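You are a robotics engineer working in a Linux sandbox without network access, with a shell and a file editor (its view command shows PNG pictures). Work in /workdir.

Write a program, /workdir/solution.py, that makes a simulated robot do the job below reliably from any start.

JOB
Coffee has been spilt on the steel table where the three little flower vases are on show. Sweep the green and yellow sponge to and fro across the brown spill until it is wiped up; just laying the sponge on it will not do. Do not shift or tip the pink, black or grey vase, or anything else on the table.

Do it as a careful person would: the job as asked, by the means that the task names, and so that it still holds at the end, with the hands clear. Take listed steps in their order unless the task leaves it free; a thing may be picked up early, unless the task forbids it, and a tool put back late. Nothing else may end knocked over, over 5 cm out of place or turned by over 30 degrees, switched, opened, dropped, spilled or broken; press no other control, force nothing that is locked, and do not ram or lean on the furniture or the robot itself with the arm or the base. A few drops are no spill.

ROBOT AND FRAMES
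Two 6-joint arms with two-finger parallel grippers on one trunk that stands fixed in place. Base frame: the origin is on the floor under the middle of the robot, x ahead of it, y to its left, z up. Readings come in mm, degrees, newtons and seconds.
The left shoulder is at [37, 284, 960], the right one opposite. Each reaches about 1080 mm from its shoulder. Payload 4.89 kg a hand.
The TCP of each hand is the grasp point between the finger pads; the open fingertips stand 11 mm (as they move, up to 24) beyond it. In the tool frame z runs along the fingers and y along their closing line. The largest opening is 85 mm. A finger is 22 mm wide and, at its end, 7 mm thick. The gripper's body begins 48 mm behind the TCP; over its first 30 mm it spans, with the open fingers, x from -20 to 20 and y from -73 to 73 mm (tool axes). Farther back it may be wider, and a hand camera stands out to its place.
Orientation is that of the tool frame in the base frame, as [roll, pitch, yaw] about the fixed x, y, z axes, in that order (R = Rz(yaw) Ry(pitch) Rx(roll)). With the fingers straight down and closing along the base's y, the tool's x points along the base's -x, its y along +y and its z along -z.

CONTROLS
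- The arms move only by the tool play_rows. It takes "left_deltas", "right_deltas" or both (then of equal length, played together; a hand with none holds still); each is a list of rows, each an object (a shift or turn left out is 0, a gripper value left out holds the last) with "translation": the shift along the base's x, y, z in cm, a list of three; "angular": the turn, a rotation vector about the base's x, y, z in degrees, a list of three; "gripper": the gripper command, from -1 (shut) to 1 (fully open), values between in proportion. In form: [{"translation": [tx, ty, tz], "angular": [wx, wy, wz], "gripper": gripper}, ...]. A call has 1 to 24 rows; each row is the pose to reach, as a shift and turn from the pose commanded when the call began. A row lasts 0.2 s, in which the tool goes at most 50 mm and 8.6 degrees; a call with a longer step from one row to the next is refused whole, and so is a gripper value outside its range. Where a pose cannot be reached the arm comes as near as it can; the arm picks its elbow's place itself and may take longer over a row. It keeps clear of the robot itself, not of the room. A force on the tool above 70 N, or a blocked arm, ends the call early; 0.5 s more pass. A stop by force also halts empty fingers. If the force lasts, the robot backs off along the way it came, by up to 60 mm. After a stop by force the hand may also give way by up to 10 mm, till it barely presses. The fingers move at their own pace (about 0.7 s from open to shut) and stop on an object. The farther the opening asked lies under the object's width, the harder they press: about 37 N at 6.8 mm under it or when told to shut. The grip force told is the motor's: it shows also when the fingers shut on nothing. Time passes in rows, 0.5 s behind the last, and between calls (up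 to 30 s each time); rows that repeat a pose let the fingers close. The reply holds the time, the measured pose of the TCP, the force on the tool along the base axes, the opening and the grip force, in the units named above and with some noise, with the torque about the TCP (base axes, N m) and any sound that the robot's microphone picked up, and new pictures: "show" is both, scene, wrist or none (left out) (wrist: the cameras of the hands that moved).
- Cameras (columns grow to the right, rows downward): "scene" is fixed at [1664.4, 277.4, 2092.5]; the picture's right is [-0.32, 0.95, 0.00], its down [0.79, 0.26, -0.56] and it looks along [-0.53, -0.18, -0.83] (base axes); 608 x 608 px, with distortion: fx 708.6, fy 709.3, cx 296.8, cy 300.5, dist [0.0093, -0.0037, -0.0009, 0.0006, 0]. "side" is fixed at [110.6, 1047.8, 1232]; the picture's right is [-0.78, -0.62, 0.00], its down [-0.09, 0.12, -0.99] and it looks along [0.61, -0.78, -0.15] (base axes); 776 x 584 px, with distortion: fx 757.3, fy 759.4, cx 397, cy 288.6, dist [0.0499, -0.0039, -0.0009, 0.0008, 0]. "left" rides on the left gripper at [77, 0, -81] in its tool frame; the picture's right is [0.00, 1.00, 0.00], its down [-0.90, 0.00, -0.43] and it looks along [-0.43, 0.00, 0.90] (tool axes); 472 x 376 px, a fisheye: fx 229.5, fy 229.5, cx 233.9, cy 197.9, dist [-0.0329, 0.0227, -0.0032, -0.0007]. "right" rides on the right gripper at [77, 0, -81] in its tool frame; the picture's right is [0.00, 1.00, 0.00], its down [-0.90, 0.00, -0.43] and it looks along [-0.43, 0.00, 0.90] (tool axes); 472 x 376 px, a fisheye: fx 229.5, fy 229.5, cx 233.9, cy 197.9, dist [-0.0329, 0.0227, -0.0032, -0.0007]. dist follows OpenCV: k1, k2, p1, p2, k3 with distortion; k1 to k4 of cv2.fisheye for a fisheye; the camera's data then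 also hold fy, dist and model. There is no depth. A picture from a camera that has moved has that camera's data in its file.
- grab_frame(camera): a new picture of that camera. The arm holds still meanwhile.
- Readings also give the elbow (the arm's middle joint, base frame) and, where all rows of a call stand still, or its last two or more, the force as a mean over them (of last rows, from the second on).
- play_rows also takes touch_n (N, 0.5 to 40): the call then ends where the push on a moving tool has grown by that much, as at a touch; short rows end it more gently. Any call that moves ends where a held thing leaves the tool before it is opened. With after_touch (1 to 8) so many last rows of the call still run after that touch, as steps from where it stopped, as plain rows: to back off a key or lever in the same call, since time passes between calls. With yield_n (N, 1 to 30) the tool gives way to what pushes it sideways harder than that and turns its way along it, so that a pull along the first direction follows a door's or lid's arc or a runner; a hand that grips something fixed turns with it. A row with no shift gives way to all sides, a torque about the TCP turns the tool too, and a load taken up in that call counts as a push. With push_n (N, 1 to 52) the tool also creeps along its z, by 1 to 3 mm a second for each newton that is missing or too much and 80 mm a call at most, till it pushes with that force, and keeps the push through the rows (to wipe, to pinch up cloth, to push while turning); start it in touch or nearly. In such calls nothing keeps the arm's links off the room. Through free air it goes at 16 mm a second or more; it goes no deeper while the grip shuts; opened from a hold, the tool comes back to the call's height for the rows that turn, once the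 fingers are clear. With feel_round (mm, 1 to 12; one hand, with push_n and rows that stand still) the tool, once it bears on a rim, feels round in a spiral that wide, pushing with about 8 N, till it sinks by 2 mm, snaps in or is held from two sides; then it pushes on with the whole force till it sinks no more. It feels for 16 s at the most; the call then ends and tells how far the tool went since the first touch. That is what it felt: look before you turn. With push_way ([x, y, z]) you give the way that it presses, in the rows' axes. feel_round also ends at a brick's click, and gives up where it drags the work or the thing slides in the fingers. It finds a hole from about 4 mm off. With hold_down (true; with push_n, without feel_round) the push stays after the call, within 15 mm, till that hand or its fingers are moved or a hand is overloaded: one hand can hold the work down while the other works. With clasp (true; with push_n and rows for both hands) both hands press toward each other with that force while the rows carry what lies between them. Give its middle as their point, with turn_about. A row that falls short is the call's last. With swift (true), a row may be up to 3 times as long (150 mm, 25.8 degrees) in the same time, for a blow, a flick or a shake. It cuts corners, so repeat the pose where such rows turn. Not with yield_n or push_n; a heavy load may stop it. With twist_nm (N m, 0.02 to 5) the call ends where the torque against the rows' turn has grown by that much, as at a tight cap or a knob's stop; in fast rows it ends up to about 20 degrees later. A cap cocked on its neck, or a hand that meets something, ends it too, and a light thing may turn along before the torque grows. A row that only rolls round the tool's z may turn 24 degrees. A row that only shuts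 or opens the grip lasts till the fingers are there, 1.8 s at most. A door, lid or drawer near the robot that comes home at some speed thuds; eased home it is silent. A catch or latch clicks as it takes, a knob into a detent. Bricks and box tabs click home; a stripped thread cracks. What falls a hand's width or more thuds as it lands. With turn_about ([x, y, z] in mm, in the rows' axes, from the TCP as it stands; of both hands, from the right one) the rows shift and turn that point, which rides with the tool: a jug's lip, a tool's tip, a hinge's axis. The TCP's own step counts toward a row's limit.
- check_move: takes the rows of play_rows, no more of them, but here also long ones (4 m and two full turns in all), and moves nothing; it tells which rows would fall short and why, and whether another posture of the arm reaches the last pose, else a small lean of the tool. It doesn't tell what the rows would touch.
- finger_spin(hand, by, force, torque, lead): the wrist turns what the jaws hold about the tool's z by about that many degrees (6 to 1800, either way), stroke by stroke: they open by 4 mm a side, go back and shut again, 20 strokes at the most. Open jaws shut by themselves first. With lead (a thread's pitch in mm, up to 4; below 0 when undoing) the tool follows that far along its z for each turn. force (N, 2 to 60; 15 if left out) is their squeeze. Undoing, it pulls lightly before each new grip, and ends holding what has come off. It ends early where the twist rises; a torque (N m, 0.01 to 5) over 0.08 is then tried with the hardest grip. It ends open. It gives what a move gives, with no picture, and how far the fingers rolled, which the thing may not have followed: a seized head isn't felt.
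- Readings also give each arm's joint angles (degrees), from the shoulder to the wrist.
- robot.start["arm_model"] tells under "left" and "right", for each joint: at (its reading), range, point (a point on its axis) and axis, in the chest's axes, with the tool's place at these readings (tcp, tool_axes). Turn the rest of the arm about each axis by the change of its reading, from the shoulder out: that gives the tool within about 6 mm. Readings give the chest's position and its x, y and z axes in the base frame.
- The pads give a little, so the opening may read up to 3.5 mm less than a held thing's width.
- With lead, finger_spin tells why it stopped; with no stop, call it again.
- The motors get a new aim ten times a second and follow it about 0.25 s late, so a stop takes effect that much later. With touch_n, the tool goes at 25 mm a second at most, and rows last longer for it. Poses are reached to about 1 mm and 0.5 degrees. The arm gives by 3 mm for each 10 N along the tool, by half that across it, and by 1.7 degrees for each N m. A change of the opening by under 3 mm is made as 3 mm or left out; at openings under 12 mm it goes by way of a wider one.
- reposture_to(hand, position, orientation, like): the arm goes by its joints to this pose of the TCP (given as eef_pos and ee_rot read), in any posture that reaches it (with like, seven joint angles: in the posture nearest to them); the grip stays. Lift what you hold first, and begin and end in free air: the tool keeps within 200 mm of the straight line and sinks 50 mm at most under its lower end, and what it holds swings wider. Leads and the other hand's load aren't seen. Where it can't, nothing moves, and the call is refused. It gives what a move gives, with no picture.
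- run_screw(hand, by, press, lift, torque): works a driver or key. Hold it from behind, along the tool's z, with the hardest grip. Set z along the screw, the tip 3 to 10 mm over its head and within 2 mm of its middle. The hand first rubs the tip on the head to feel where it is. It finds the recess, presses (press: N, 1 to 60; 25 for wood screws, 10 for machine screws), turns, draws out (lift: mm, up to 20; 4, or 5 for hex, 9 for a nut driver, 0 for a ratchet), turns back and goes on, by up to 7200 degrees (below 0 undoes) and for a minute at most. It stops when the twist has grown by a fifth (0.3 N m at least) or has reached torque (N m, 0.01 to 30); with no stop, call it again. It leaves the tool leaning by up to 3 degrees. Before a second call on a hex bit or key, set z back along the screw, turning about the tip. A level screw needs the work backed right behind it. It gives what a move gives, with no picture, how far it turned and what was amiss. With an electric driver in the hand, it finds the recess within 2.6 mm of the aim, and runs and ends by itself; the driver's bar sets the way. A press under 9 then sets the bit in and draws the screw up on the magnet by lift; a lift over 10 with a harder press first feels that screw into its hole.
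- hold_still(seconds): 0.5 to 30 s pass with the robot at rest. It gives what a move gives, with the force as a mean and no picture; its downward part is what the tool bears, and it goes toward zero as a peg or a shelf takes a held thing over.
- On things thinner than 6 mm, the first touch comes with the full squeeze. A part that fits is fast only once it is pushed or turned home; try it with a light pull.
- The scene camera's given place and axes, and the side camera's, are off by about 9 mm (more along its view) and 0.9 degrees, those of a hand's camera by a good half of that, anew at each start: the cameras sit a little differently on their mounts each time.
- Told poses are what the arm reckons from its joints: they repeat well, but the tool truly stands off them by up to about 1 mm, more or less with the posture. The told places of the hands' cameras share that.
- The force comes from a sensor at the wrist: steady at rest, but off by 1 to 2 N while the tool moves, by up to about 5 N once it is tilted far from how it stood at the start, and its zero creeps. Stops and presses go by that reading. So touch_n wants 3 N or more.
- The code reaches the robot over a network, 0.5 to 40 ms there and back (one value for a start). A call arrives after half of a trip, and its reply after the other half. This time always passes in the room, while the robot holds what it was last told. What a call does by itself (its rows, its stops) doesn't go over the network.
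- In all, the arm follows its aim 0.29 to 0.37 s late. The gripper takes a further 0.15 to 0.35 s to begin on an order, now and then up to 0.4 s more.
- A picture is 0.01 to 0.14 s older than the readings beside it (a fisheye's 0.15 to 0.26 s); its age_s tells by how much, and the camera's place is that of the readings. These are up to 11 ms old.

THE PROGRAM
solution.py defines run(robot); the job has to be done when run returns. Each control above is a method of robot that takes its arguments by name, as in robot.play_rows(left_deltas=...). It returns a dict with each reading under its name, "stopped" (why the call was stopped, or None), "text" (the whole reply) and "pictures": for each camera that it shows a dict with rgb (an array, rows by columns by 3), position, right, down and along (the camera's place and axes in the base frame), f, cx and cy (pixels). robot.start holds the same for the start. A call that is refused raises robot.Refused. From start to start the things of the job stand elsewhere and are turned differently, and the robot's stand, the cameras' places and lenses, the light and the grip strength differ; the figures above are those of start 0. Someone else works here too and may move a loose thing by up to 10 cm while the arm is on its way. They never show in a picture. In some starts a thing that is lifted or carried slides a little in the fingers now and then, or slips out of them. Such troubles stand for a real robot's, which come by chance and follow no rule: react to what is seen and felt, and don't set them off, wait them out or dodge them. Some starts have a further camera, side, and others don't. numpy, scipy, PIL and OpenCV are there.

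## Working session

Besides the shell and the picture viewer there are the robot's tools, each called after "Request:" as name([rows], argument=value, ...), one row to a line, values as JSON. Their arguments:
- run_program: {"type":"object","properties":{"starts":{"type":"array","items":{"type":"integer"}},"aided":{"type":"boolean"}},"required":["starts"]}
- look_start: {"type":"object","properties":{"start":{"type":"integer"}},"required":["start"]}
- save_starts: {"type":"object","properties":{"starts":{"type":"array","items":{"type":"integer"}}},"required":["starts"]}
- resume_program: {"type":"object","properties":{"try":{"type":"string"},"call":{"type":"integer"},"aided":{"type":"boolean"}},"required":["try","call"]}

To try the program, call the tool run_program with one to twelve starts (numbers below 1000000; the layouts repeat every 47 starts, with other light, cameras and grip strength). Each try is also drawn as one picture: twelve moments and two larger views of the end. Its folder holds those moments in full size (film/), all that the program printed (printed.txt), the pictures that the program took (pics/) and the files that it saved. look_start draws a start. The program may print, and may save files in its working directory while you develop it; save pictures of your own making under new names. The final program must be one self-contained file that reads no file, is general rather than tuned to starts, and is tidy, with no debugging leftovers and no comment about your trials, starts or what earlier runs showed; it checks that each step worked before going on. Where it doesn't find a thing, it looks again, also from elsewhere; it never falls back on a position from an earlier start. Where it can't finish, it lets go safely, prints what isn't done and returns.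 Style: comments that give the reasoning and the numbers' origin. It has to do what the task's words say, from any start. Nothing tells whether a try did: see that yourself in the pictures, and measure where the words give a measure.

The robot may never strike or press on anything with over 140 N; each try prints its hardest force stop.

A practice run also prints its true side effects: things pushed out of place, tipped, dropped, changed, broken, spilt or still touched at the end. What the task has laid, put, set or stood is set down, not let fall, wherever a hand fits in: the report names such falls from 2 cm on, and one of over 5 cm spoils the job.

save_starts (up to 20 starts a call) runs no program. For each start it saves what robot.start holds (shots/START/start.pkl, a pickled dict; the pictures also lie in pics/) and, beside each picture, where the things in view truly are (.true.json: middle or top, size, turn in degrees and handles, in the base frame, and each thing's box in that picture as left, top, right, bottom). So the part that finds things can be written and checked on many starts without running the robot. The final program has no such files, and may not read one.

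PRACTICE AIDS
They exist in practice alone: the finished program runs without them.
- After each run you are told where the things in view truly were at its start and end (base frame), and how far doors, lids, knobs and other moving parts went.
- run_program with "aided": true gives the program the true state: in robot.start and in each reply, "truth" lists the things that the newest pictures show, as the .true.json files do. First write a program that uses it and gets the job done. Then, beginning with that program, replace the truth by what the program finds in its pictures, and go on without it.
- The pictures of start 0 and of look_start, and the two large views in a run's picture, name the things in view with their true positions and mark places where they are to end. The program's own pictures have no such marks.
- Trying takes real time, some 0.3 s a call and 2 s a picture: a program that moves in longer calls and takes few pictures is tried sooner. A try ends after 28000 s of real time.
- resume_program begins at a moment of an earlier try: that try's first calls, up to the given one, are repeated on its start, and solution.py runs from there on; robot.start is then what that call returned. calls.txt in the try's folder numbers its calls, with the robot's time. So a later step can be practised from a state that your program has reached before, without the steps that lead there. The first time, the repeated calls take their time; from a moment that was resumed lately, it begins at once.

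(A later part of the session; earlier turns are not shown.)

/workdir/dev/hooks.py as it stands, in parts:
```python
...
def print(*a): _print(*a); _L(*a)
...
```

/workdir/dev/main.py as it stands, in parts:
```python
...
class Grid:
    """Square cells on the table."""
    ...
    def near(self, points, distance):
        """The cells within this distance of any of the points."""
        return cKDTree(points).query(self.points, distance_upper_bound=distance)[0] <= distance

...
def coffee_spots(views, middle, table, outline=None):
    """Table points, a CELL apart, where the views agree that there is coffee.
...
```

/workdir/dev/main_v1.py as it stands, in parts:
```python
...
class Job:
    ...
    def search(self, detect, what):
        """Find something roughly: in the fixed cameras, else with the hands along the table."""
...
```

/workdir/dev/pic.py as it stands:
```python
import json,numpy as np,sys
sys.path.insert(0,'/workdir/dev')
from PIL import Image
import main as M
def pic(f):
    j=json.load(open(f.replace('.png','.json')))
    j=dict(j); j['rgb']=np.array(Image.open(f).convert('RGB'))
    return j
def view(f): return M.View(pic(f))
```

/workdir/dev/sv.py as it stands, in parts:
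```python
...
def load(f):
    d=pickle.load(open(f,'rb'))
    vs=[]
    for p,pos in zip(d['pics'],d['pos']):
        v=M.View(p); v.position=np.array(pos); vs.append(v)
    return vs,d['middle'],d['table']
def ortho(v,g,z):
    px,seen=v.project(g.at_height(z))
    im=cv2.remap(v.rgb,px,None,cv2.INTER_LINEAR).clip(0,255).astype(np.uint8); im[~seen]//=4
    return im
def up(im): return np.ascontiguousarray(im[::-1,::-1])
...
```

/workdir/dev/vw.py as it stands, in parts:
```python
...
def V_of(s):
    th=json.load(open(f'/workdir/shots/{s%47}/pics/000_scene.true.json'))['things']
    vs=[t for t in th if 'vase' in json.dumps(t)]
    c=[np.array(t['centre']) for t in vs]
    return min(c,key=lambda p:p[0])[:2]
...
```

View /tmp/a.png

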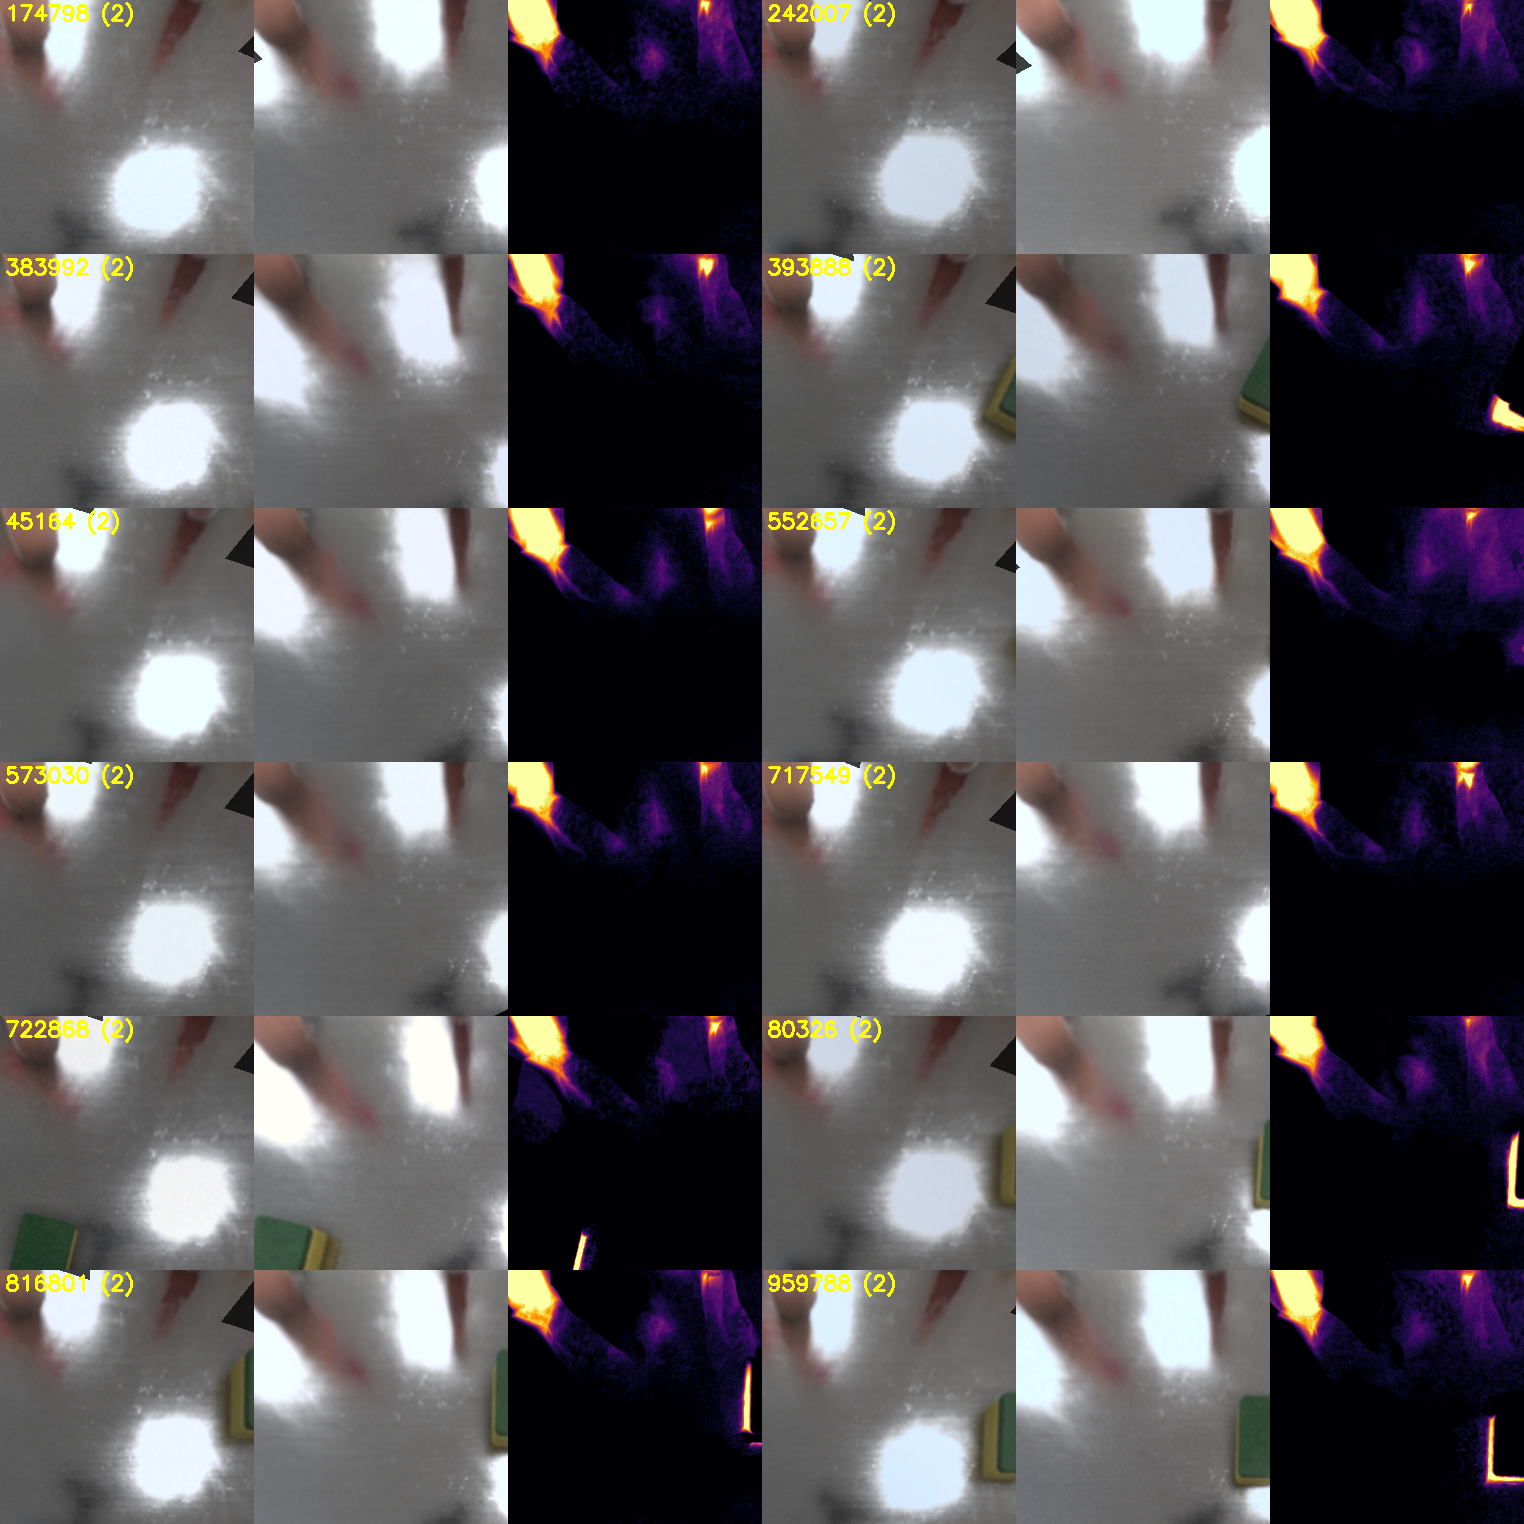

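Request:
run_program(starts=[380192,586852,837880,157509,884367,384476,20650,334235,629067,430916,280893,600261])

```text
start 380192: the program ran to its end; ended at 198 s after 105 calls; force stops 0; side effects: none; picture: runs/017_start380192/film.png
truly, at the start (base frame, mm): sponge middle [772.0, 77.0, 866.0]; bud vase middle [1033.0, 150.0, 917.0], turned 0.0 degrees; bud vase middle [1277.0, 70.0, 892.0], turned 0.0 degrees; bud vase middle [1296.0, 280.0, 925.0], turned 0.0 degrees
truly, at the end (base frame, mm): sponge middle [775.0, 72.0, 866.0]; bud vase middle [1033.0, 150.0, 917.0], turned 0.0 degrees; bud vase middle [1277.0, 70.0, 892.0], turned 0.0 degrees; bud vase middle [1296.0, 280.0, 925.0], turned 0.0 degrees; saucepan lid middle [900.0, 467.0, 965.0], turned 90.0 degrees; saucepan middle [900.0, 550.0, 899.0], turned 90.0 degrees
coffee seen: 16886 mm2
coffee seen: 0 mm2
the coffee is wiped up
the sponge lies in its place
the hands are clear

start 586852: the program ran to its end; ended at 149 s after 80 calls; force stops 0; side effects: none; picture: runs/017_start586852/film.png
truly, at the start (base frame, mm): sponge middle [851.0, -176.0, 866.0]; bud vase middle [1033.0, 150.0, 917.0], turned 0.0 degrees; bud vase middle [1277.0, 70.0, 892.0], turned 0.0 degrees; bud vase middle [1296.0, 280.0, 925.0], turned 0.0 degrees; saucepan lid middle [900.0, 467.0, 965.0], turned 90.0 degrees; saucepan middle [900.0, 550.0, 899.0], turned 90.0 degrees; dahlia middle [1060.0, 138.0, 952.0], turned -1.0 degrees
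truly, at the end (base frame, mm): sponge middle [855.0, -180.0, 866.0]; bud vase middle [1033.0, 150.0, 917.0], turned 0.0 degrees; bud vase middle [1277.0, 70.0, 892.0], turned 0.0 degrees; bud vase middle [1296.0, 280.0, 925.0], turned 0.0 degrees; saucepan lid middle [900.0, 467.0, 965.0], turned 90.0 degrees; saucepan middle [900.0, 550.0, 899.0], turned 90.0 degrees
coffee seen: 13788 mm2
coffee seen: 0 mm2
the coffee is wiped up
the sponge lies in its place
the hands are clear

start 837880: the program ran to its end; ended at 192 s after 103 calls; force stops 0; side effects: none; picture: runs/017_start837880/film.png
truly, at the start (base frame, mm): sponge middle [802.0, 97.0, 866.0]; bud vase middle [1083.0, 200.0, 917.0], turned 0.0 degrees; bud vase middle [1327.0, 120.0, 892.0], turned 0.0 degrees; bud vase middle [1346.0, 330.0, 925.0], turned 0.0 degrees; saucepan lid middle [950.0, 517.0, 965.0], turned 90.0 degrees
truly, at the end (base frame, mm): sponge middle [803.0, 92.0, 866.0]; bud vase middle [1083.0, 200.0, 917.0], turned 0.0 degrees; bud vase middle [1327.0, 120.0, 892.0], turned 0.0 degrees; bud vase middle [1346.0, 330.0, 925.0], turned 0.0 degrees
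coffee seen: 15955 mm2
coffee seen: 0 mm2
the coffee is wiped up
the sponge lies in its place
the hands are clear

start 157509: the program ran to its end; ended at 136 s after 76 calls; force stops 0; side effects: none; picture: runs/017_start157509/film.png
truly, at the start (base frame, mm): sponge middle [859.0, -96.0, 866.0]; bud vase middle [1083.0, 250.0, 917.0], turned 0.0 degrees; bud vase middle [1327.0, 170.0, 892.0], turned 0.0 degrees; bud vase middle [1346.0, 380.0, 925.0], turned 0.0 degrees
truly, at the end (base frame, mm): sponge middle [856.0, -97.0, 866.0]; bud vase middle [1083.0, 250.0, 917.0], turned 0.0 degrees; bud vase middle [1327.0, 170.0, 892.0], turned 0.0 degrees; bud vase middle [1346.0, 380.0, 925.0], turned 0.0 degrees
coffee seen: 12998 mm2
coffee seen: 0 mm2
the coffee is wiped up
the sponge lies in its place
the hands are clear

start 884367: the program ran to its end; ended at 139 s after 77 calls; force stops 0; side effects: none; picture: runs/017_start884367/film.png
truly, at the start (base frame, mm): sponge middle [723.0, -8.0, 866.0]; bud vase middle [1083.0, 150.0, 917.0], turned 0.0 degrees; bud vase middle [1327.0, 70.0, 892.0], turned 0.0 degrees; bud vase middle [1346.0, 280.0, 925.0], turned 0.0 degrees
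truly, at the end (base frame, mm): sponge middle [720.0, -7.0, 866.0]; bud vase middle [1083.0, 150.0, 917.0], turned 0.0 degrees; bud vase middle [1327.0, 70.0, 892.0], turned 0.0 degrees; bud vase middle [1346.0, 280.0, 925.0], turned 0.0 degrees
coffee seen: 12697 mm2
coffee seen: 0 mm2
the coffee is wiped up
the sponge lies in its place
the hands are clear

start 384476: the program ran to its end; ended at 207 s after 108 calls; force stops 0; side effects: none; picture: runs/017_start384476/film.png
truly, at the start (base frame, mm): sponge middle [804.0, -297.0, 866.0]; bud vase middle [1133.0, 250.0, 917.0], turned 0.0 degrees; bud vase middle [1377.0, 170.0, 892.0], turned 0.0 degrees; bud vase middle [1396.0, 380.0, 925.0], turned 0.0 degrees
truly, at the end (base frame, mm): sponge middle [805.0, -298.0, 866.0]; bud vase middle [1133.0, 250.0, 917.0], turned 0.0 degrees; bud vase middle [1377.0, 170.0, 892.0], turned 0.0 degrees; bud vase middle [1396.0, 380.0, 925.0], turned 0.0 degrees
coffee seen: 13532 mm2
coffee seen: 0 mm2
the coffee is wiped up
the sponge lies in its place
the hands are clear

start 20650: the program ran to its end; ended at 147 s after 79 calls; force stops 0; side effects: none; picture: runs/017_start20650/film.png
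truly, at the start (base frame, mm): sponge middle [829.0, -12.0, 866.0]; bud vase middle [1133.0, 250.0, 917.0], turned 0.0 degrees; bud vase middle [1377.0, 170.0, 892.0], turned 0.0 degrees; bud vase middle [1396.0, 380.0, 925.0], turned 0.0 degrees
truly, at the end (base frame, mm): sponge middle [824.0, -15.0, 866.0]; bud vase middle [1133.0, 250.0, 917.0], turned 0.0 degrees; bud vase middle [1377.0, 170.0, 892.0], turned 0.0 degrees; bud vase middle [1396.0, 380.0, 925.0], turned 0.0 degrees
coffee seen: 14186 mm2
coffee seen: 0 mm2
the coffee is wiped up
the sponge lies in its place
the hands are clear

start 334235: the program ran to its end; ended at 142 s after 78 calls; force stops 0; side effects: none; picture: runs/017_start334235/film.png
truly, at the start (base frame, mm): sponge middle [715.0, -96.0, 866.0]; bud vase middle [1033.0, 200.0, 917.0], turned 0.0 degrees; bud vase middle [1277.0, 120.0, 892.0], turned 0.0 degrees; bud vase middle [1296.0, 330.0, 925.0], turned 0.0 degrees; saucepan lid middle [900.0, 517.0, 965.0], turned 90.0 degrees
truly, at the end (base frame, mm): sponge middle [719.0, -92.0, 866.0]; bud vase middle [1033.0, 200.0, 917.0], turned 0.0 degrees; bud vase middle [1277.0, 120.0, 892.0], turned 0.0 degrees; bud vase middle [1296.0, 330.0, 925.0], turned 0.0 degrees; saucepan lid middle [900.0, 517.0, 965.0], turned 90.0 degrees
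coffee seen: 12744 mm2
coffee seen: 0 mm2
the coffee is wiped up
the sponge lies in its place
the hands are clear

start 629067: the program ran to its end; ended at 196 s after 108 calls; force stops 0; side effects: none; picture: runs/017_start629067/film.png
truly, at the start (base frame, mm): sponge middle [899.0, -401.0, 866.0]; bud vase middle [1083.0, 150.0, 917.0], turned 0.0 degrees; bud vase middle [1327.0, 70.0, 892.0], turned 0.0 degrees; bud vase middle [1346.0, 280.0, 925.0], turned 0.0 degrees
truly, at the end (base frame, mm): sponge middle [897.0, -401.0, 866.0]; bud vase middle [1083.0, 150.0, 917.0], turned 0.0 degrees; bud vase middle [1327.0, 70.0, 892.0], turned 0.0 degrees; bud vase middle [1346.0, 280.0, 925.0], turned 0.0 degrees
coffee seen: 13984 mm2
coffee seen: 0 mm2
the coffee is wiped up
the sponge lies in its place
the hands are clear

start 430916: the program ran to its end; ended at 146 s after 77 calls; force stops 0; side effects: none; picture: runs/017_start430916/film.png
truly, at the start (base frame, mm): sponge middle [744.0, -328.0, 866.0]; bud vase middle [1033.0, 150.0, 917.0], turned 0.0 degrees; bud vase middle [1277.0, 70.0, 892.0], turned 0.0 degrees; bud vase middle [1296.0, 280.0, 925.0], turned 0.0 degrees
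truly, at the end (base frame, mm): sponge middle [747.0, -326.0, 866.0]; bud vase middle [1033.0, 150.0, 917.0], turned 0.0 degrees; bud vase middle [1277.0, 70.0, 892.0], turned 0.0 degrees; bud vase middle [1296.0, 280.0, 925.0], turned 0.0 degrees; saucepan lid middle [900.0, 467.0, 965.0], turned 90.0 degrees; saucepan middle [900.0, 550.0, 899.0], turned 90.0 degrees
coffee seen: 13205 mm2
coffee seen: 0 mm2
the coffee is wiped up
the sponge lies in its place
the hands are clear

start 280893: the program ran to its end; ended at 189 s after 105 calls; force stops 0; side effects: none; picture: runs/017_start280893/film.png
truly, at the start (base frame, mm): sponge middle [962.0, -214.0, 866.0]; bud vase middle [1083.0, 200.0, 917.0], turned 0.0 degrees; bud vase middle [1327.0, 120.0, 892.0], turned 0.0 degrees; bud vase middle [1346.0, 330.0, 925.0], turned 0.0 degrees
truly, at the end (base frame, mm): sponge middle [963.0, -219.0, 866.0]; bud vase middle [1083.0, 200.0, 917.0], turned 0.0 degrees; bud vase middle [1327.0, 120.0, 892.0], turned 0.0 degrees; bud vase middle [1346.0, 330.0, 925.0], turned 0.0 degrees
coffee seen: 13410 mm2
coffee seen: 0 mm2
the coffee is wiped up
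the sponge lies in its place
the hands are clear

start 600261: the program ran to its end; ended at 236 s after 139 calls; force stops 0; side effects: none; picture: runs/017_start600261/film.png
truly, at the start (base frame, mm): sponge middle [773.0, 156.0, 866.0]; bud vase middle [1033.0, 250.0, 917.0], turned 0.0 degrees; bud vase middle [1277.0, 170.0, 892.0], turned 0.0 degrees; bud vase middle [1296.0, 380.0, 925.0], turned 0.0 degrees
truly, at the end (base frame, mm): sponge middle [768.0, 151.0, 866.0]; bud vase middle [1033.0, 250.0, 917.0], turned 0.0 degrees; bud vase middle [1277.0, 170.0, 892.0], turned 0.0 degrees; bud vase middle [1296.0, 380.0, 925.0], turned 0.0 degrees; saucepan lid middle [900.0, 567.0, 965.0], turned 90.0 degrees
coffee seen: 17057 mm2
coffee seen: 4 mm2
coffee seen: 0 mm2
the coffee is wiped up
the sponge lies in its place
the hands are clear
```

```bash
cd /workdir/dev; python after.py /tmp/a.png ../runs/017_*; cat > surv.py <<'E'
from vw import *
import pic as P
d=sys.argv[2]; s=int(re.search(r'start(\d+)',d).group(1)); V=V_of(s)
allp=[f for f in sorted(glob.glob(d+'/pics/*.png')) if f.endswith(('left.png','right.png'))][2:]
hi=[json.load(open(f[:-3]+'json'))['position'][2]>1085 for f in allp]
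idx=[i for i in range(len(allp)-3) if all(hi[i:i+4]) and [f[-8:-4] for f in allp[i:i+4]]==['left','left','ight','ight']]
rows=[]; outline=None; mid=V+(-140,-125)
for i in idx:
    vs=[P.view(f) for f in allp[i:i+4]]; sp=M.coffee_spots(vs,mid,850,outline)
    if outline is None: outline=sp; mid=sp.mean(0)
    print(len(sp)*2.25)
    g=M.Grid(V+(-380,-330),V+(40,90),1.1); t=[]
    for v in vs:
        im=np.ascontiguousarray(ortho(v,g,850))
        if len(sp):
            cs,_=cv2.findContours(g.near(sp,1.5).astype(np.uint8),cv2.RETR_LIST,cv2.CHAIN_APPROX_NONE); cv2.drawContours(im,cs,-1,(0,255,255),1)
        t.append(up(im))
    rows.append(np.hstack(t))
Image.fromarray(np.vstack(rows)).save(sys.argv[1])
E
python surv.py /tmp/b.png ../runs/017_start600261
```

```text
17028.0
31.5
0.0
```

View /tmp/b.png

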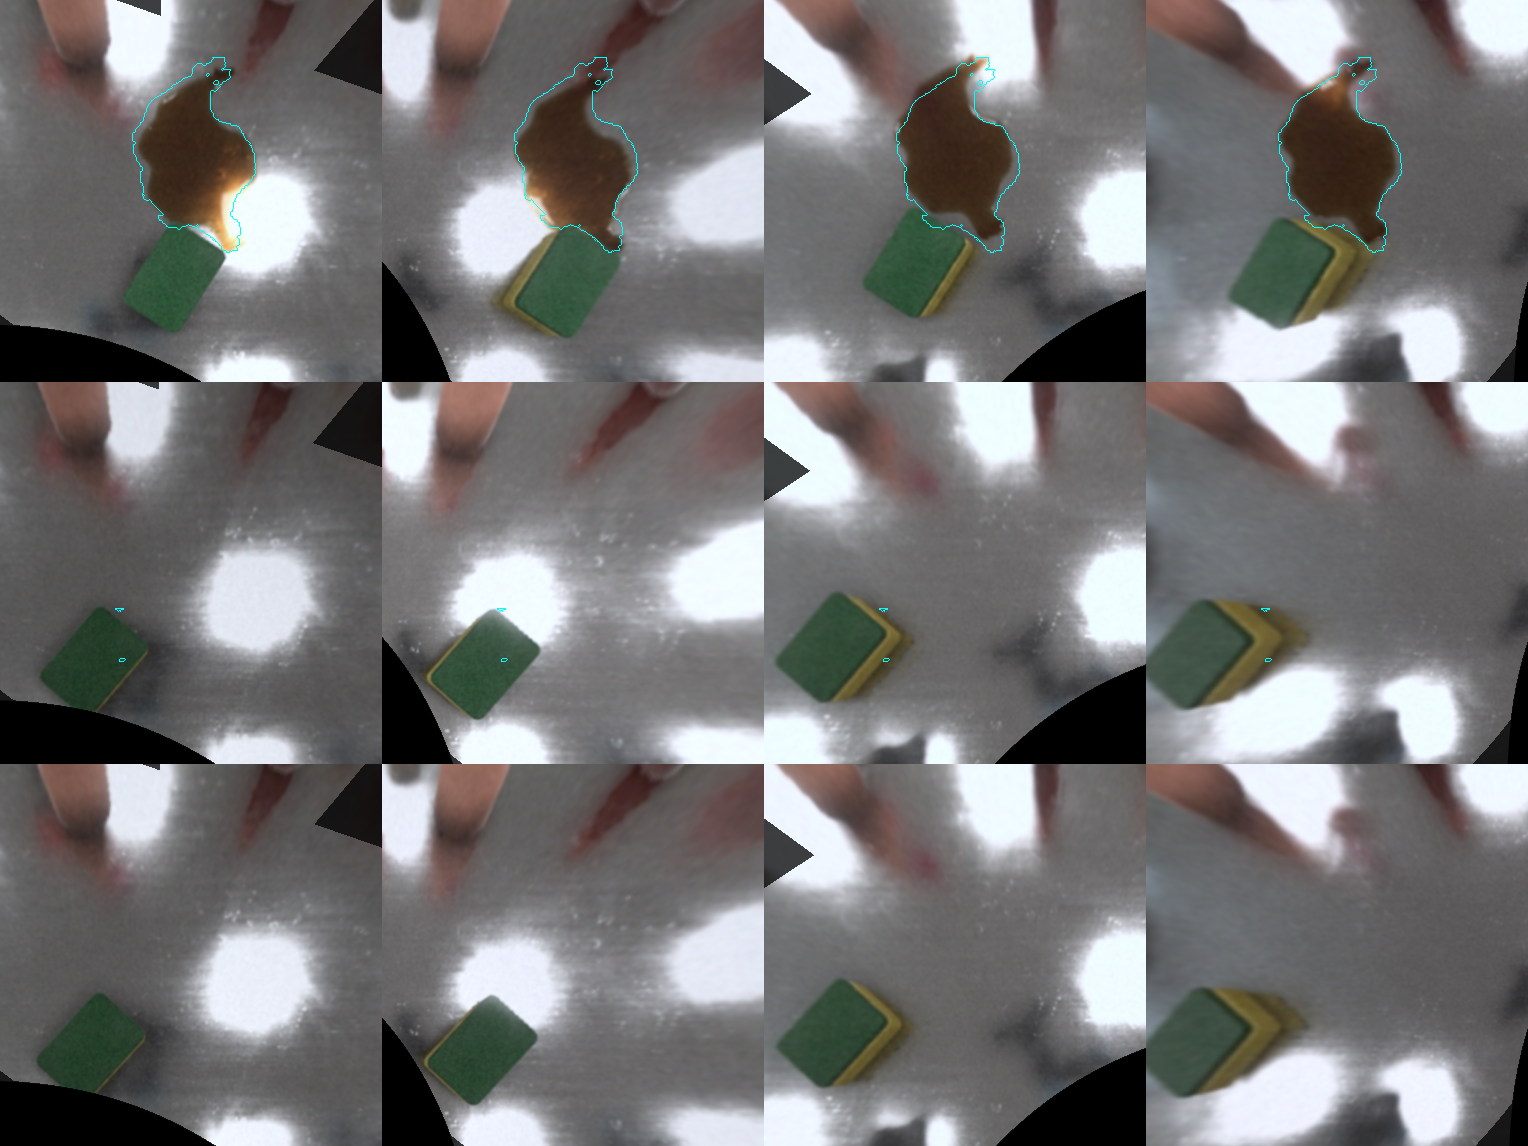

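View /tmp/a.png

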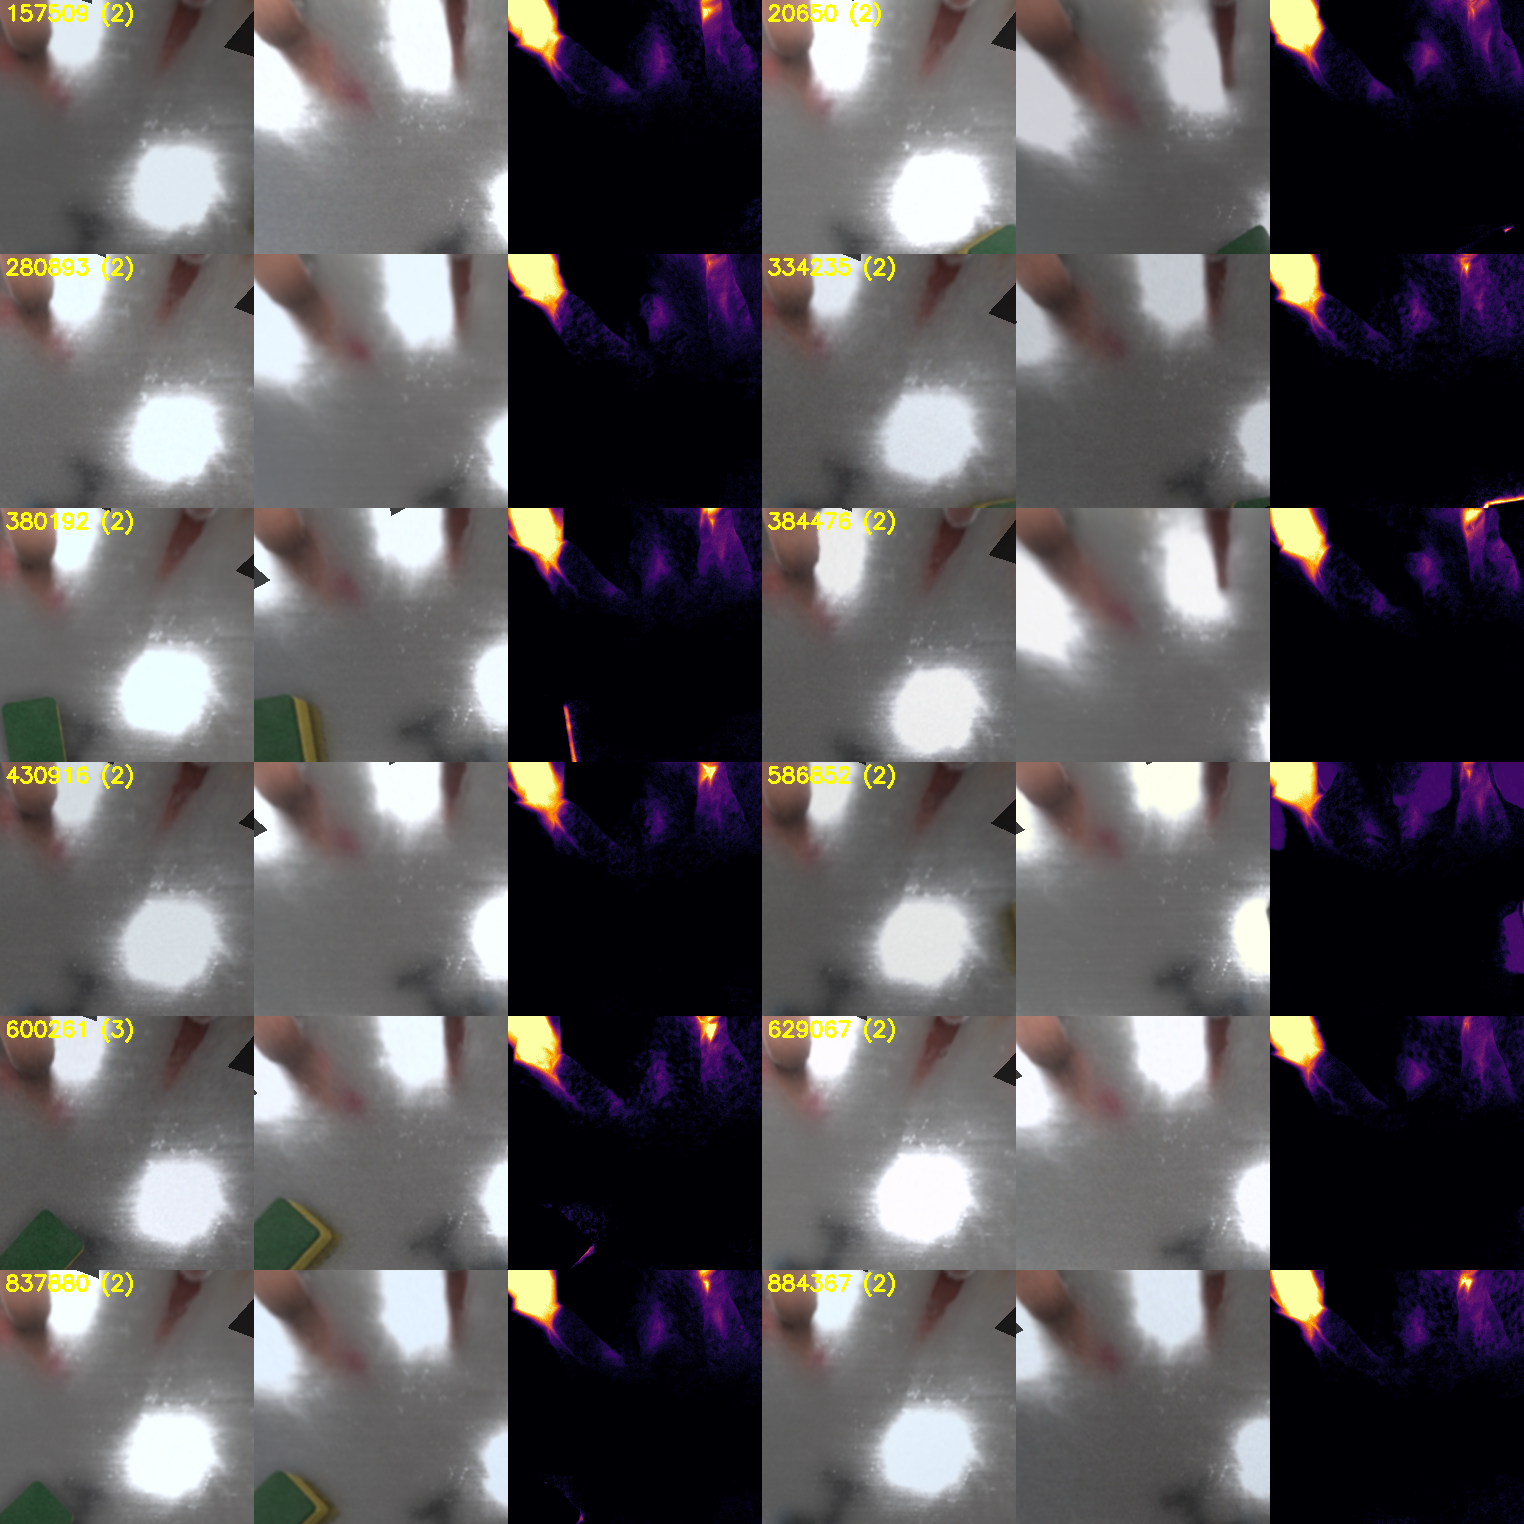

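Request:
run_program(starts=[255911,256900])

```text
start 255911: the program ran to its end; ended at 193 s after 106 calls; force stops 0; side effects: none; picture: runs/018_start255911/film.png
truly, at the start (base frame, mm): sponge middle [839.0, -100.0, 866.0]; bud vase middle [1083.0, 250.0, 917.0], turned 0.0 degrees; bud vase middle [1327.0, 170.0, 892.0], turned 0.0 degrees; bud vase middle [1346.0, 380.0, 925.0], turned 0.0 degrees
truly, at the end (base frame, mm): sponge middle [840.0, -100.0, 866.0]; bud vase middle [1083.0, 250.0, 917.0], turned 0.0 degrees; bud vase middle [1327.0, 170.0, 892.0], turned 0.0 degrees; bud vase middle [1346.0, 380.0, 925.0], turned 0.0 degrees
coffee seen: 13473 mm2
coffee seen: 0 mm2
the coffee is wiped up
the sponge lies in its place
the hands are clear

start 256900: the program ran to its end; ended at 146 s after 79 calls; force stops 0; side effects: none; picture: runs/018_start256900/film.png
truly, at the start (base frame, mm): sponge middle [768.0, 86.0, 866.0]; bud vase middle [1083.0, 250.0, 917.0], turned 0.0 degrees; bud vase middle [1327.0, 170.0, 892.0], turned 0.0 degrees; bud vase middle [1346.0, 380.0, 925.0], turned 0.0 degrees
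truly, at the end (base frame, mm): sponge middle [772.0, 85.0, 866.0]; bud vase middle [1083.0, 250.0, 917.0], turned 0.0 degrees; bud vase middle [1327.0, 170.0, 892.0], turned 0.0 degrees; bud vase middle [1346.0, 380.0, 925.0], turned 0.0 degrees
coffee seen: 13878 mm2
coffee seen: 0 mm2
the coffee is wiped up
the sponge lies in its place
the hands are clear
```

Request:
run_program(starts=[246258,111275,214206,952155,951406,685575,195601,204157,3234,8688,323072,332332])

```text
start 246258: the program ran to its end; ended at 205 s after 107 calls; force stops 0; side effects: none; picture: runs/019_start246258/film.png
truly, at the start (base frame, mm): sponge middle [792.0, -161.0, 866.0]; bud vase middle [1083.0, 250.0, 917.0], turned 0.0 degrees; bud vase middle [1327.0, 170.0, 892.0], turned 0.0 degrees; bud vase middle [1346.0, 380.0, 925.0], turned 0.0 degrees
truly, at the end (base frame, mm): sponge middle [791.0, -160.0, 866.0]; bud vase middle [1083.0, 250.0, 917.0], turned 0.0 degrees; bud vase middle [1327.0, 170.0, 892.0], turned 0.0 degrees; bud vase middle [1346.0, 380.0, 925.0], turned 0.0 degrees
coffee seen: 13408 mm2
coffee seen: 0 mm2
the coffee is wiped up
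the sponge lies in its place
the hands are clear

start 111275: the program ran to its end; ended at 154 s after 81 calls; force stops 0; side effects: none; picture: runs/019_start111275/film.png
truly, at the start (base frame, mm): sponge middle [858.0, -46.0, 866.0]; bud vase middle [1133.0, 250.0, 917.0], turned 0.0 degrees; bud vase middle [1377.0, 170.0, 892.0], turned 0.0 degrees; bud vase middle [1396.0, 380.0, 925.0], turned 0.0 degrees
truly, at the end (base frame, mm): sponge middle [864.0, -40.0, 866.0]; bud vase middle [1133.0, 250.0, 917.0], turned 0.0 degrees; bud vase middle [1377.0, 170.0, 892.0], turned 0.0 degrees; bud vase middle [1396.0, 380.0, 925.0], turned 0.0 degrees
coffee seen: 13156 mm2
coffee seen: 0 mm2
the coffee is wiped up
the sponge lies in its place
the hands are clear

start 214206: the program ran to its end; ended at 211 s after 113 calls; force stops 0; side effects: none; picture: runs/019_start214206/film.png
truly, at the start (base frame, mm): sponge middle [759.0, 109.0, 866.0]; bud vase middle [1033.0, 200.0, 917.0], turned 0.0 degrees; bud vase middle [1277.0, 120.0, 892.0], turned 0.0 degrees; bud vase middle [1296.0, 330.0, 925.0], turned 0.0 degrees
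truly, at the end (base frame, mm): sponge middle [759.0, 107.0, 866.0]; bud vase middle [1033.0, 200.0, 917.0], turned 0.0 degrees; bud vase middle [1277.0, 120.0, 892.0], turned 0.0 degrees; bud vase middle [1296.0, 330.0, 925.0], turned 0.0 degrees; saucepan lid middle [900.0, 517.0, 965.0], turned 90.0 degrees
coffee seen: 16252 mm2
coffee seen: 0 mm2
the coffee is wiped up
the sponge lies in its place
the hands are clear

start 952155: the program ran to its end; ended at 216 s after 120 calls; force stops 0; side effects: none; picture: runs/019_start952155/film.png
truly, at the start (base frame, mm): sponge middle [834.0, -16.0, 866.0]; bud vase middle [1083.0, 200.0, 917.0], turned 0.0 degrees; bud vase middle [1327.0, 120.0, 892.0], turned 0.0 degrees; bud vase middle [1346.0, 330.0, 925.0], turned 0.0 degrees
truly, at the end (base frame, mm): sponge middle [832.0, -13.0, 866.0]; bud vase middle [1083.0, 200.0, 917.0], turned 0.0 degrees; bud vase middle [1327.0, 120.0, 892.0], turned 0.0 degrees; bud vase middle [1346.0, 330.0, 925.0], turned 0.0 degrees
coffee seen: 16855 mm2
coffee seen: 0 mm2
the coffee is wiped up
the sponge lies in its place
the hands are clear

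start 951406: the program ran to its end; ended at 152 s after 80 calls; force stops 0; side effects: none; picture: runs/019_start951406/film.png
truly, at the start (base frame, mm): sponge middle [760.0, 29.0, 866.0]; bud vase middle [1133.0, 200.0, 917.0], turned 0.0 degrees; bud vase middle [1377.0, 120.0, 892.0], turned 0.0 degrees; bud vase middle [1396.0, 330.0, 925.0], turned 0.0 degrees
truly, at the end (base frame, mm): sponge middle [758.0, 28.0, 866.0]; bud vase middle [1133.0, 200.0, 917.0], turned 0.0 degrees; bud vase middle [1377.0, 120.0, 892.0], turned 0.0 degrees; bud vase middle [1396.0, 330.0, 925.0], turned 0.0 degrees
coffee seen: 13432 mm2
coffee seen: 0 mm2
the coffee is wiped up
the sponge lies in its place
the hands are clear

start 685575: the program ran to its end; ended at 196 s after 107 calls; force stops 0; side effects: none; picture: runs/019_start685575/film.png
truly, at the start (base frame, mm): sponge middle [720.0, -140.0, 866.0]; bud vase middle [1033.0, 200.0, 917.0], turned 0.0 degrees; bud vase middle [1277.0, 120.0, 892.0], turned 0.0 degrees; bud vase middle [1296.0, 330.0, 925.0], turned 0.0 degrees; saucepan lid middle [900.0, 517.0, 965.0], turned 90.0 degrees; saucepan middle [900.0, 600.0, 899.0], turned 90.0 degrees
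truly, at the end (base frame, mm): sponge middle [722.0, -145.0, 866.0]; bud vase middle [1033.0, 200.0, 917.0], turned 0.0 degrees; bud vase middle [1277.0, 120.0, 892.0], turned 0.0 degrees; bud vase middle [1296.0, 330.0, 925.0], turned 0.0 degrees; saucepan lid middle [900.0, 517.0, 965.0], turned 90.0 degrees
coffee seen: 13457 mm2
coffee seen: 0 mm2
the coffee is wiped up
the sponge lies in its place
the hands are clear

start 195601: the program ran to its end; ended at 193 s after 108 calls; force stops 0; side effects: none; picture: runs/019_start195601/film.png
truly, at the start (base frame, mm): sponge middle [740.0, -154.0, 866.0]; bud vase middle [1033.0, 200.0, 917.0], turned 0.0 degrees; bud vase middle [1277.0, 120.0, 892.0], turned 0.0 degrees; bud vase middle [1296.0, 330.0, 925.0], turned 0.0 degrees
truly, at the end (base frame, mm): sponge middle [738.0, -155.0, 866.0]; bud vase middle [1033.0, 200.0, 917.0], turned 0.0 degrees; bud vase middle [1277.0, 120.0, 892.0], turned 0.0 degrees; bud vase middle [1296.0, 330.0, 925.0], turned 0.0 degrees; saucepan lid middle [900.0, 517.0, 965.0], turned 90.0 degrees
coffee seen: 13743 mm2
coffee seen: 0 mm2
the coffee is wiped up
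the sponge lies in its place
the hands are clear

start 204157: the program ran to its end; ended at 187 s after 107 calls; force stops 0; side effects: none; picture: runs/019_start204157/film.png
truly, at the start (base frame, mm): sponge middle [869.0, -118.0, 866.0]; bud vase middle [1033.0, 250.0, 917.0], turned 0.0 degrees; bud vase middle [1277.0, 170.0, 892.0], turned 0.0 degrees; bud vase middle [1296.0, 380.0, 925.0], turned 0.0 degrees
truly, at the end (base frame, mm): sponge middle [873.0, -117.0, 866.0]; bud vase middle [1033.0, 250.0, 917.0], turned 0.0 degrees; bud vase middle [1277.0, 170.0, 892.0], turned 0.0 degrees; bud vase middle [1296.0, 380.0, 925.0], turned 0.0 degrees; saucepan lid middle [900.0, 567.0, 965.0], turned 90.0 degrees
coffee seen: 12625 mm2
coffee seen: 0 mm2
the coffee is wiped up
the sponge lies in its place
the hands are clear

start 3234: the program ran to its end; ended at 203 s after 110 calls; force stops 0; side effects: none; picture: runs/019_start3234/film.png
truly, at the start (base frame, mm): sponge middle [841.0, -302.0, 866.0]; bud vase middle [1083.0, 250.0, 917.0], turned 0.0 degrees; bud vase middle [1327.0, 170.0, 892.0], turned 0.0 degrees; bud vase middle [1346.0, 380.0, 925.0], turned 0.0 degrees
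truly, at the end (base frame, mm): sponge middle [842.0, -299.0, 866.0]; bud vase middle [1083.0, 250.0, 917.0], turned 0.0 degrees; bud vase middle [1327.0, 170.0, 892.0], turned 0.0 degrees; bud vase middle [1346.0, 380.0, 925.0], turned 0.0 degrees
coffee seen: 13860 mm2
coffee seen: 0 mm2
the coffee is wiped up
the sponge lies in its place
the hands are clear

start 8688: the program ran to its end; ended at 206 s after 112 calls; force stops 0; side effects: none; picture: runs/019_start8688/film.png
truly, at the start (base frame, mm): sponge middle [884.0, -201.0, 866.0]; bud vase middle [1133.0, 200.0, 917.0], turned 0.0 degrees; bud vase middle [1377.0, 120.0, 892.0], turned 0.0 degrees; bud vase middle [1396.0, 330.0, 925.0], turned 0.0 degrees; saucepan lid middle [1000.0, 517.0, 965.0], turned 90.0 degrees
truly, at the end (base frame, mm): sponge middle [882.0, -202.0, 866.0]; bud vase middle [1133.0, 200.0, 917.0], turned 0.0 degrees; bud vase middle [1377.0, 120.0, 892.0], turned 0.0 degrees; bud vase middle [1396.0, 330.0, 925.0], turned 0.0 degrees
coffee seen: 15028 mm2
coffee seen: 0 mm2
the coffee is wiped up
the sponge lies in its place
the hands are clear

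start 323072: the program ran to its end; ended at 179 s after 95 calls; force stops 0; side effects: none; picture: runs/019_start323072/film.png
truly, at the start (base frame, mm): sponge middle [786.0, 16.0, 866.0]; bud vase middle [1033.0, 250.0, 917.0], turned 0.0 degrees; bud vase middle [1277.0, 170.0, 892.0], turned 0.0 degrees; bud vase middle [1296.0, 380.0, 925.0], turned 0.0 degrees; saucepan lid middle [900.0, 567.0, 965.0], turned 90.0 degrees
truly, at the end (base frame, mm): sponge middle [780.0, 12.0, 866.0]; bud vase middle [1033.0, 250.0, 917.0], turned 0.0 degrees; bud vase middle [1277.0, 170.0, 892.0], turned 0.0 degrees; bud vase middle [1296.0, 380.0, 925.0], turned 0.0 degrees; saucepan lid middle [900.0, 567.0, 965.0], turned 90.0 degrees
coffee seen: 13367 mm2
coffee seen: 0 mm2
the coffee is wiped up
the sponge lies in its place
the hands are clear

start 332332: the program ran to its end; ended at 184 s after 104 calls; force stops 0; side effects: none; picture: runs/019_start332332/film.png
truly, at the start (base frame, mm): sponge middle [983.0, -297.0, 866.0]; bud vase middle [1133.0, 200.0, 917.0], turned 0.0 degrees; bud vase middle [1377.0, 120.0, 892.0], turned 0.0 degrees; bud vase middle [1396.0, 330.0, 925.0], turned 0.0 degrees
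truly, at the end (base frame, mm): sponge middle [984.0, -296.0, 866.0]; bud vase middle [1133.0, 200.0, 917.0], turned 0.0 degrees; bud vase middle [1377.0, 120.0, 892.0], turned 0.0 degrees; bud vase middle [1396.0, 330.0, 925.0], turned 0.0 degrees
coffee seen: 13408 mm2
coffee seen: 0 mm2
the coffee is wiped up
the sponge lies in its place
the hands are clear
```

```bash
cd /workdir/dev; python after.py /tmp/a.png ../runs/018_* ../runs/019_*; cmp main.py ../solution.py && echo same; grep -n -E "open\(|pickle|import os|truth" ../solution.py; tail -15 ../solution.py
```

```text
same
        self.release()
        for arm in self.arms:
            self.park(arm)


def run(robot):
    job = Job(robot)
    for step, outcome in ((job.clean, "the coffee is wiped up"),
                          (job.put_back, "the sponge lies in its place"),
                          (job.withdraw, "the hands are clear")):
        try:
            step()
            print(outcome)
        except (Unfinished, robot.Refused) as reason:
            print(f"not done: {reason}")
```

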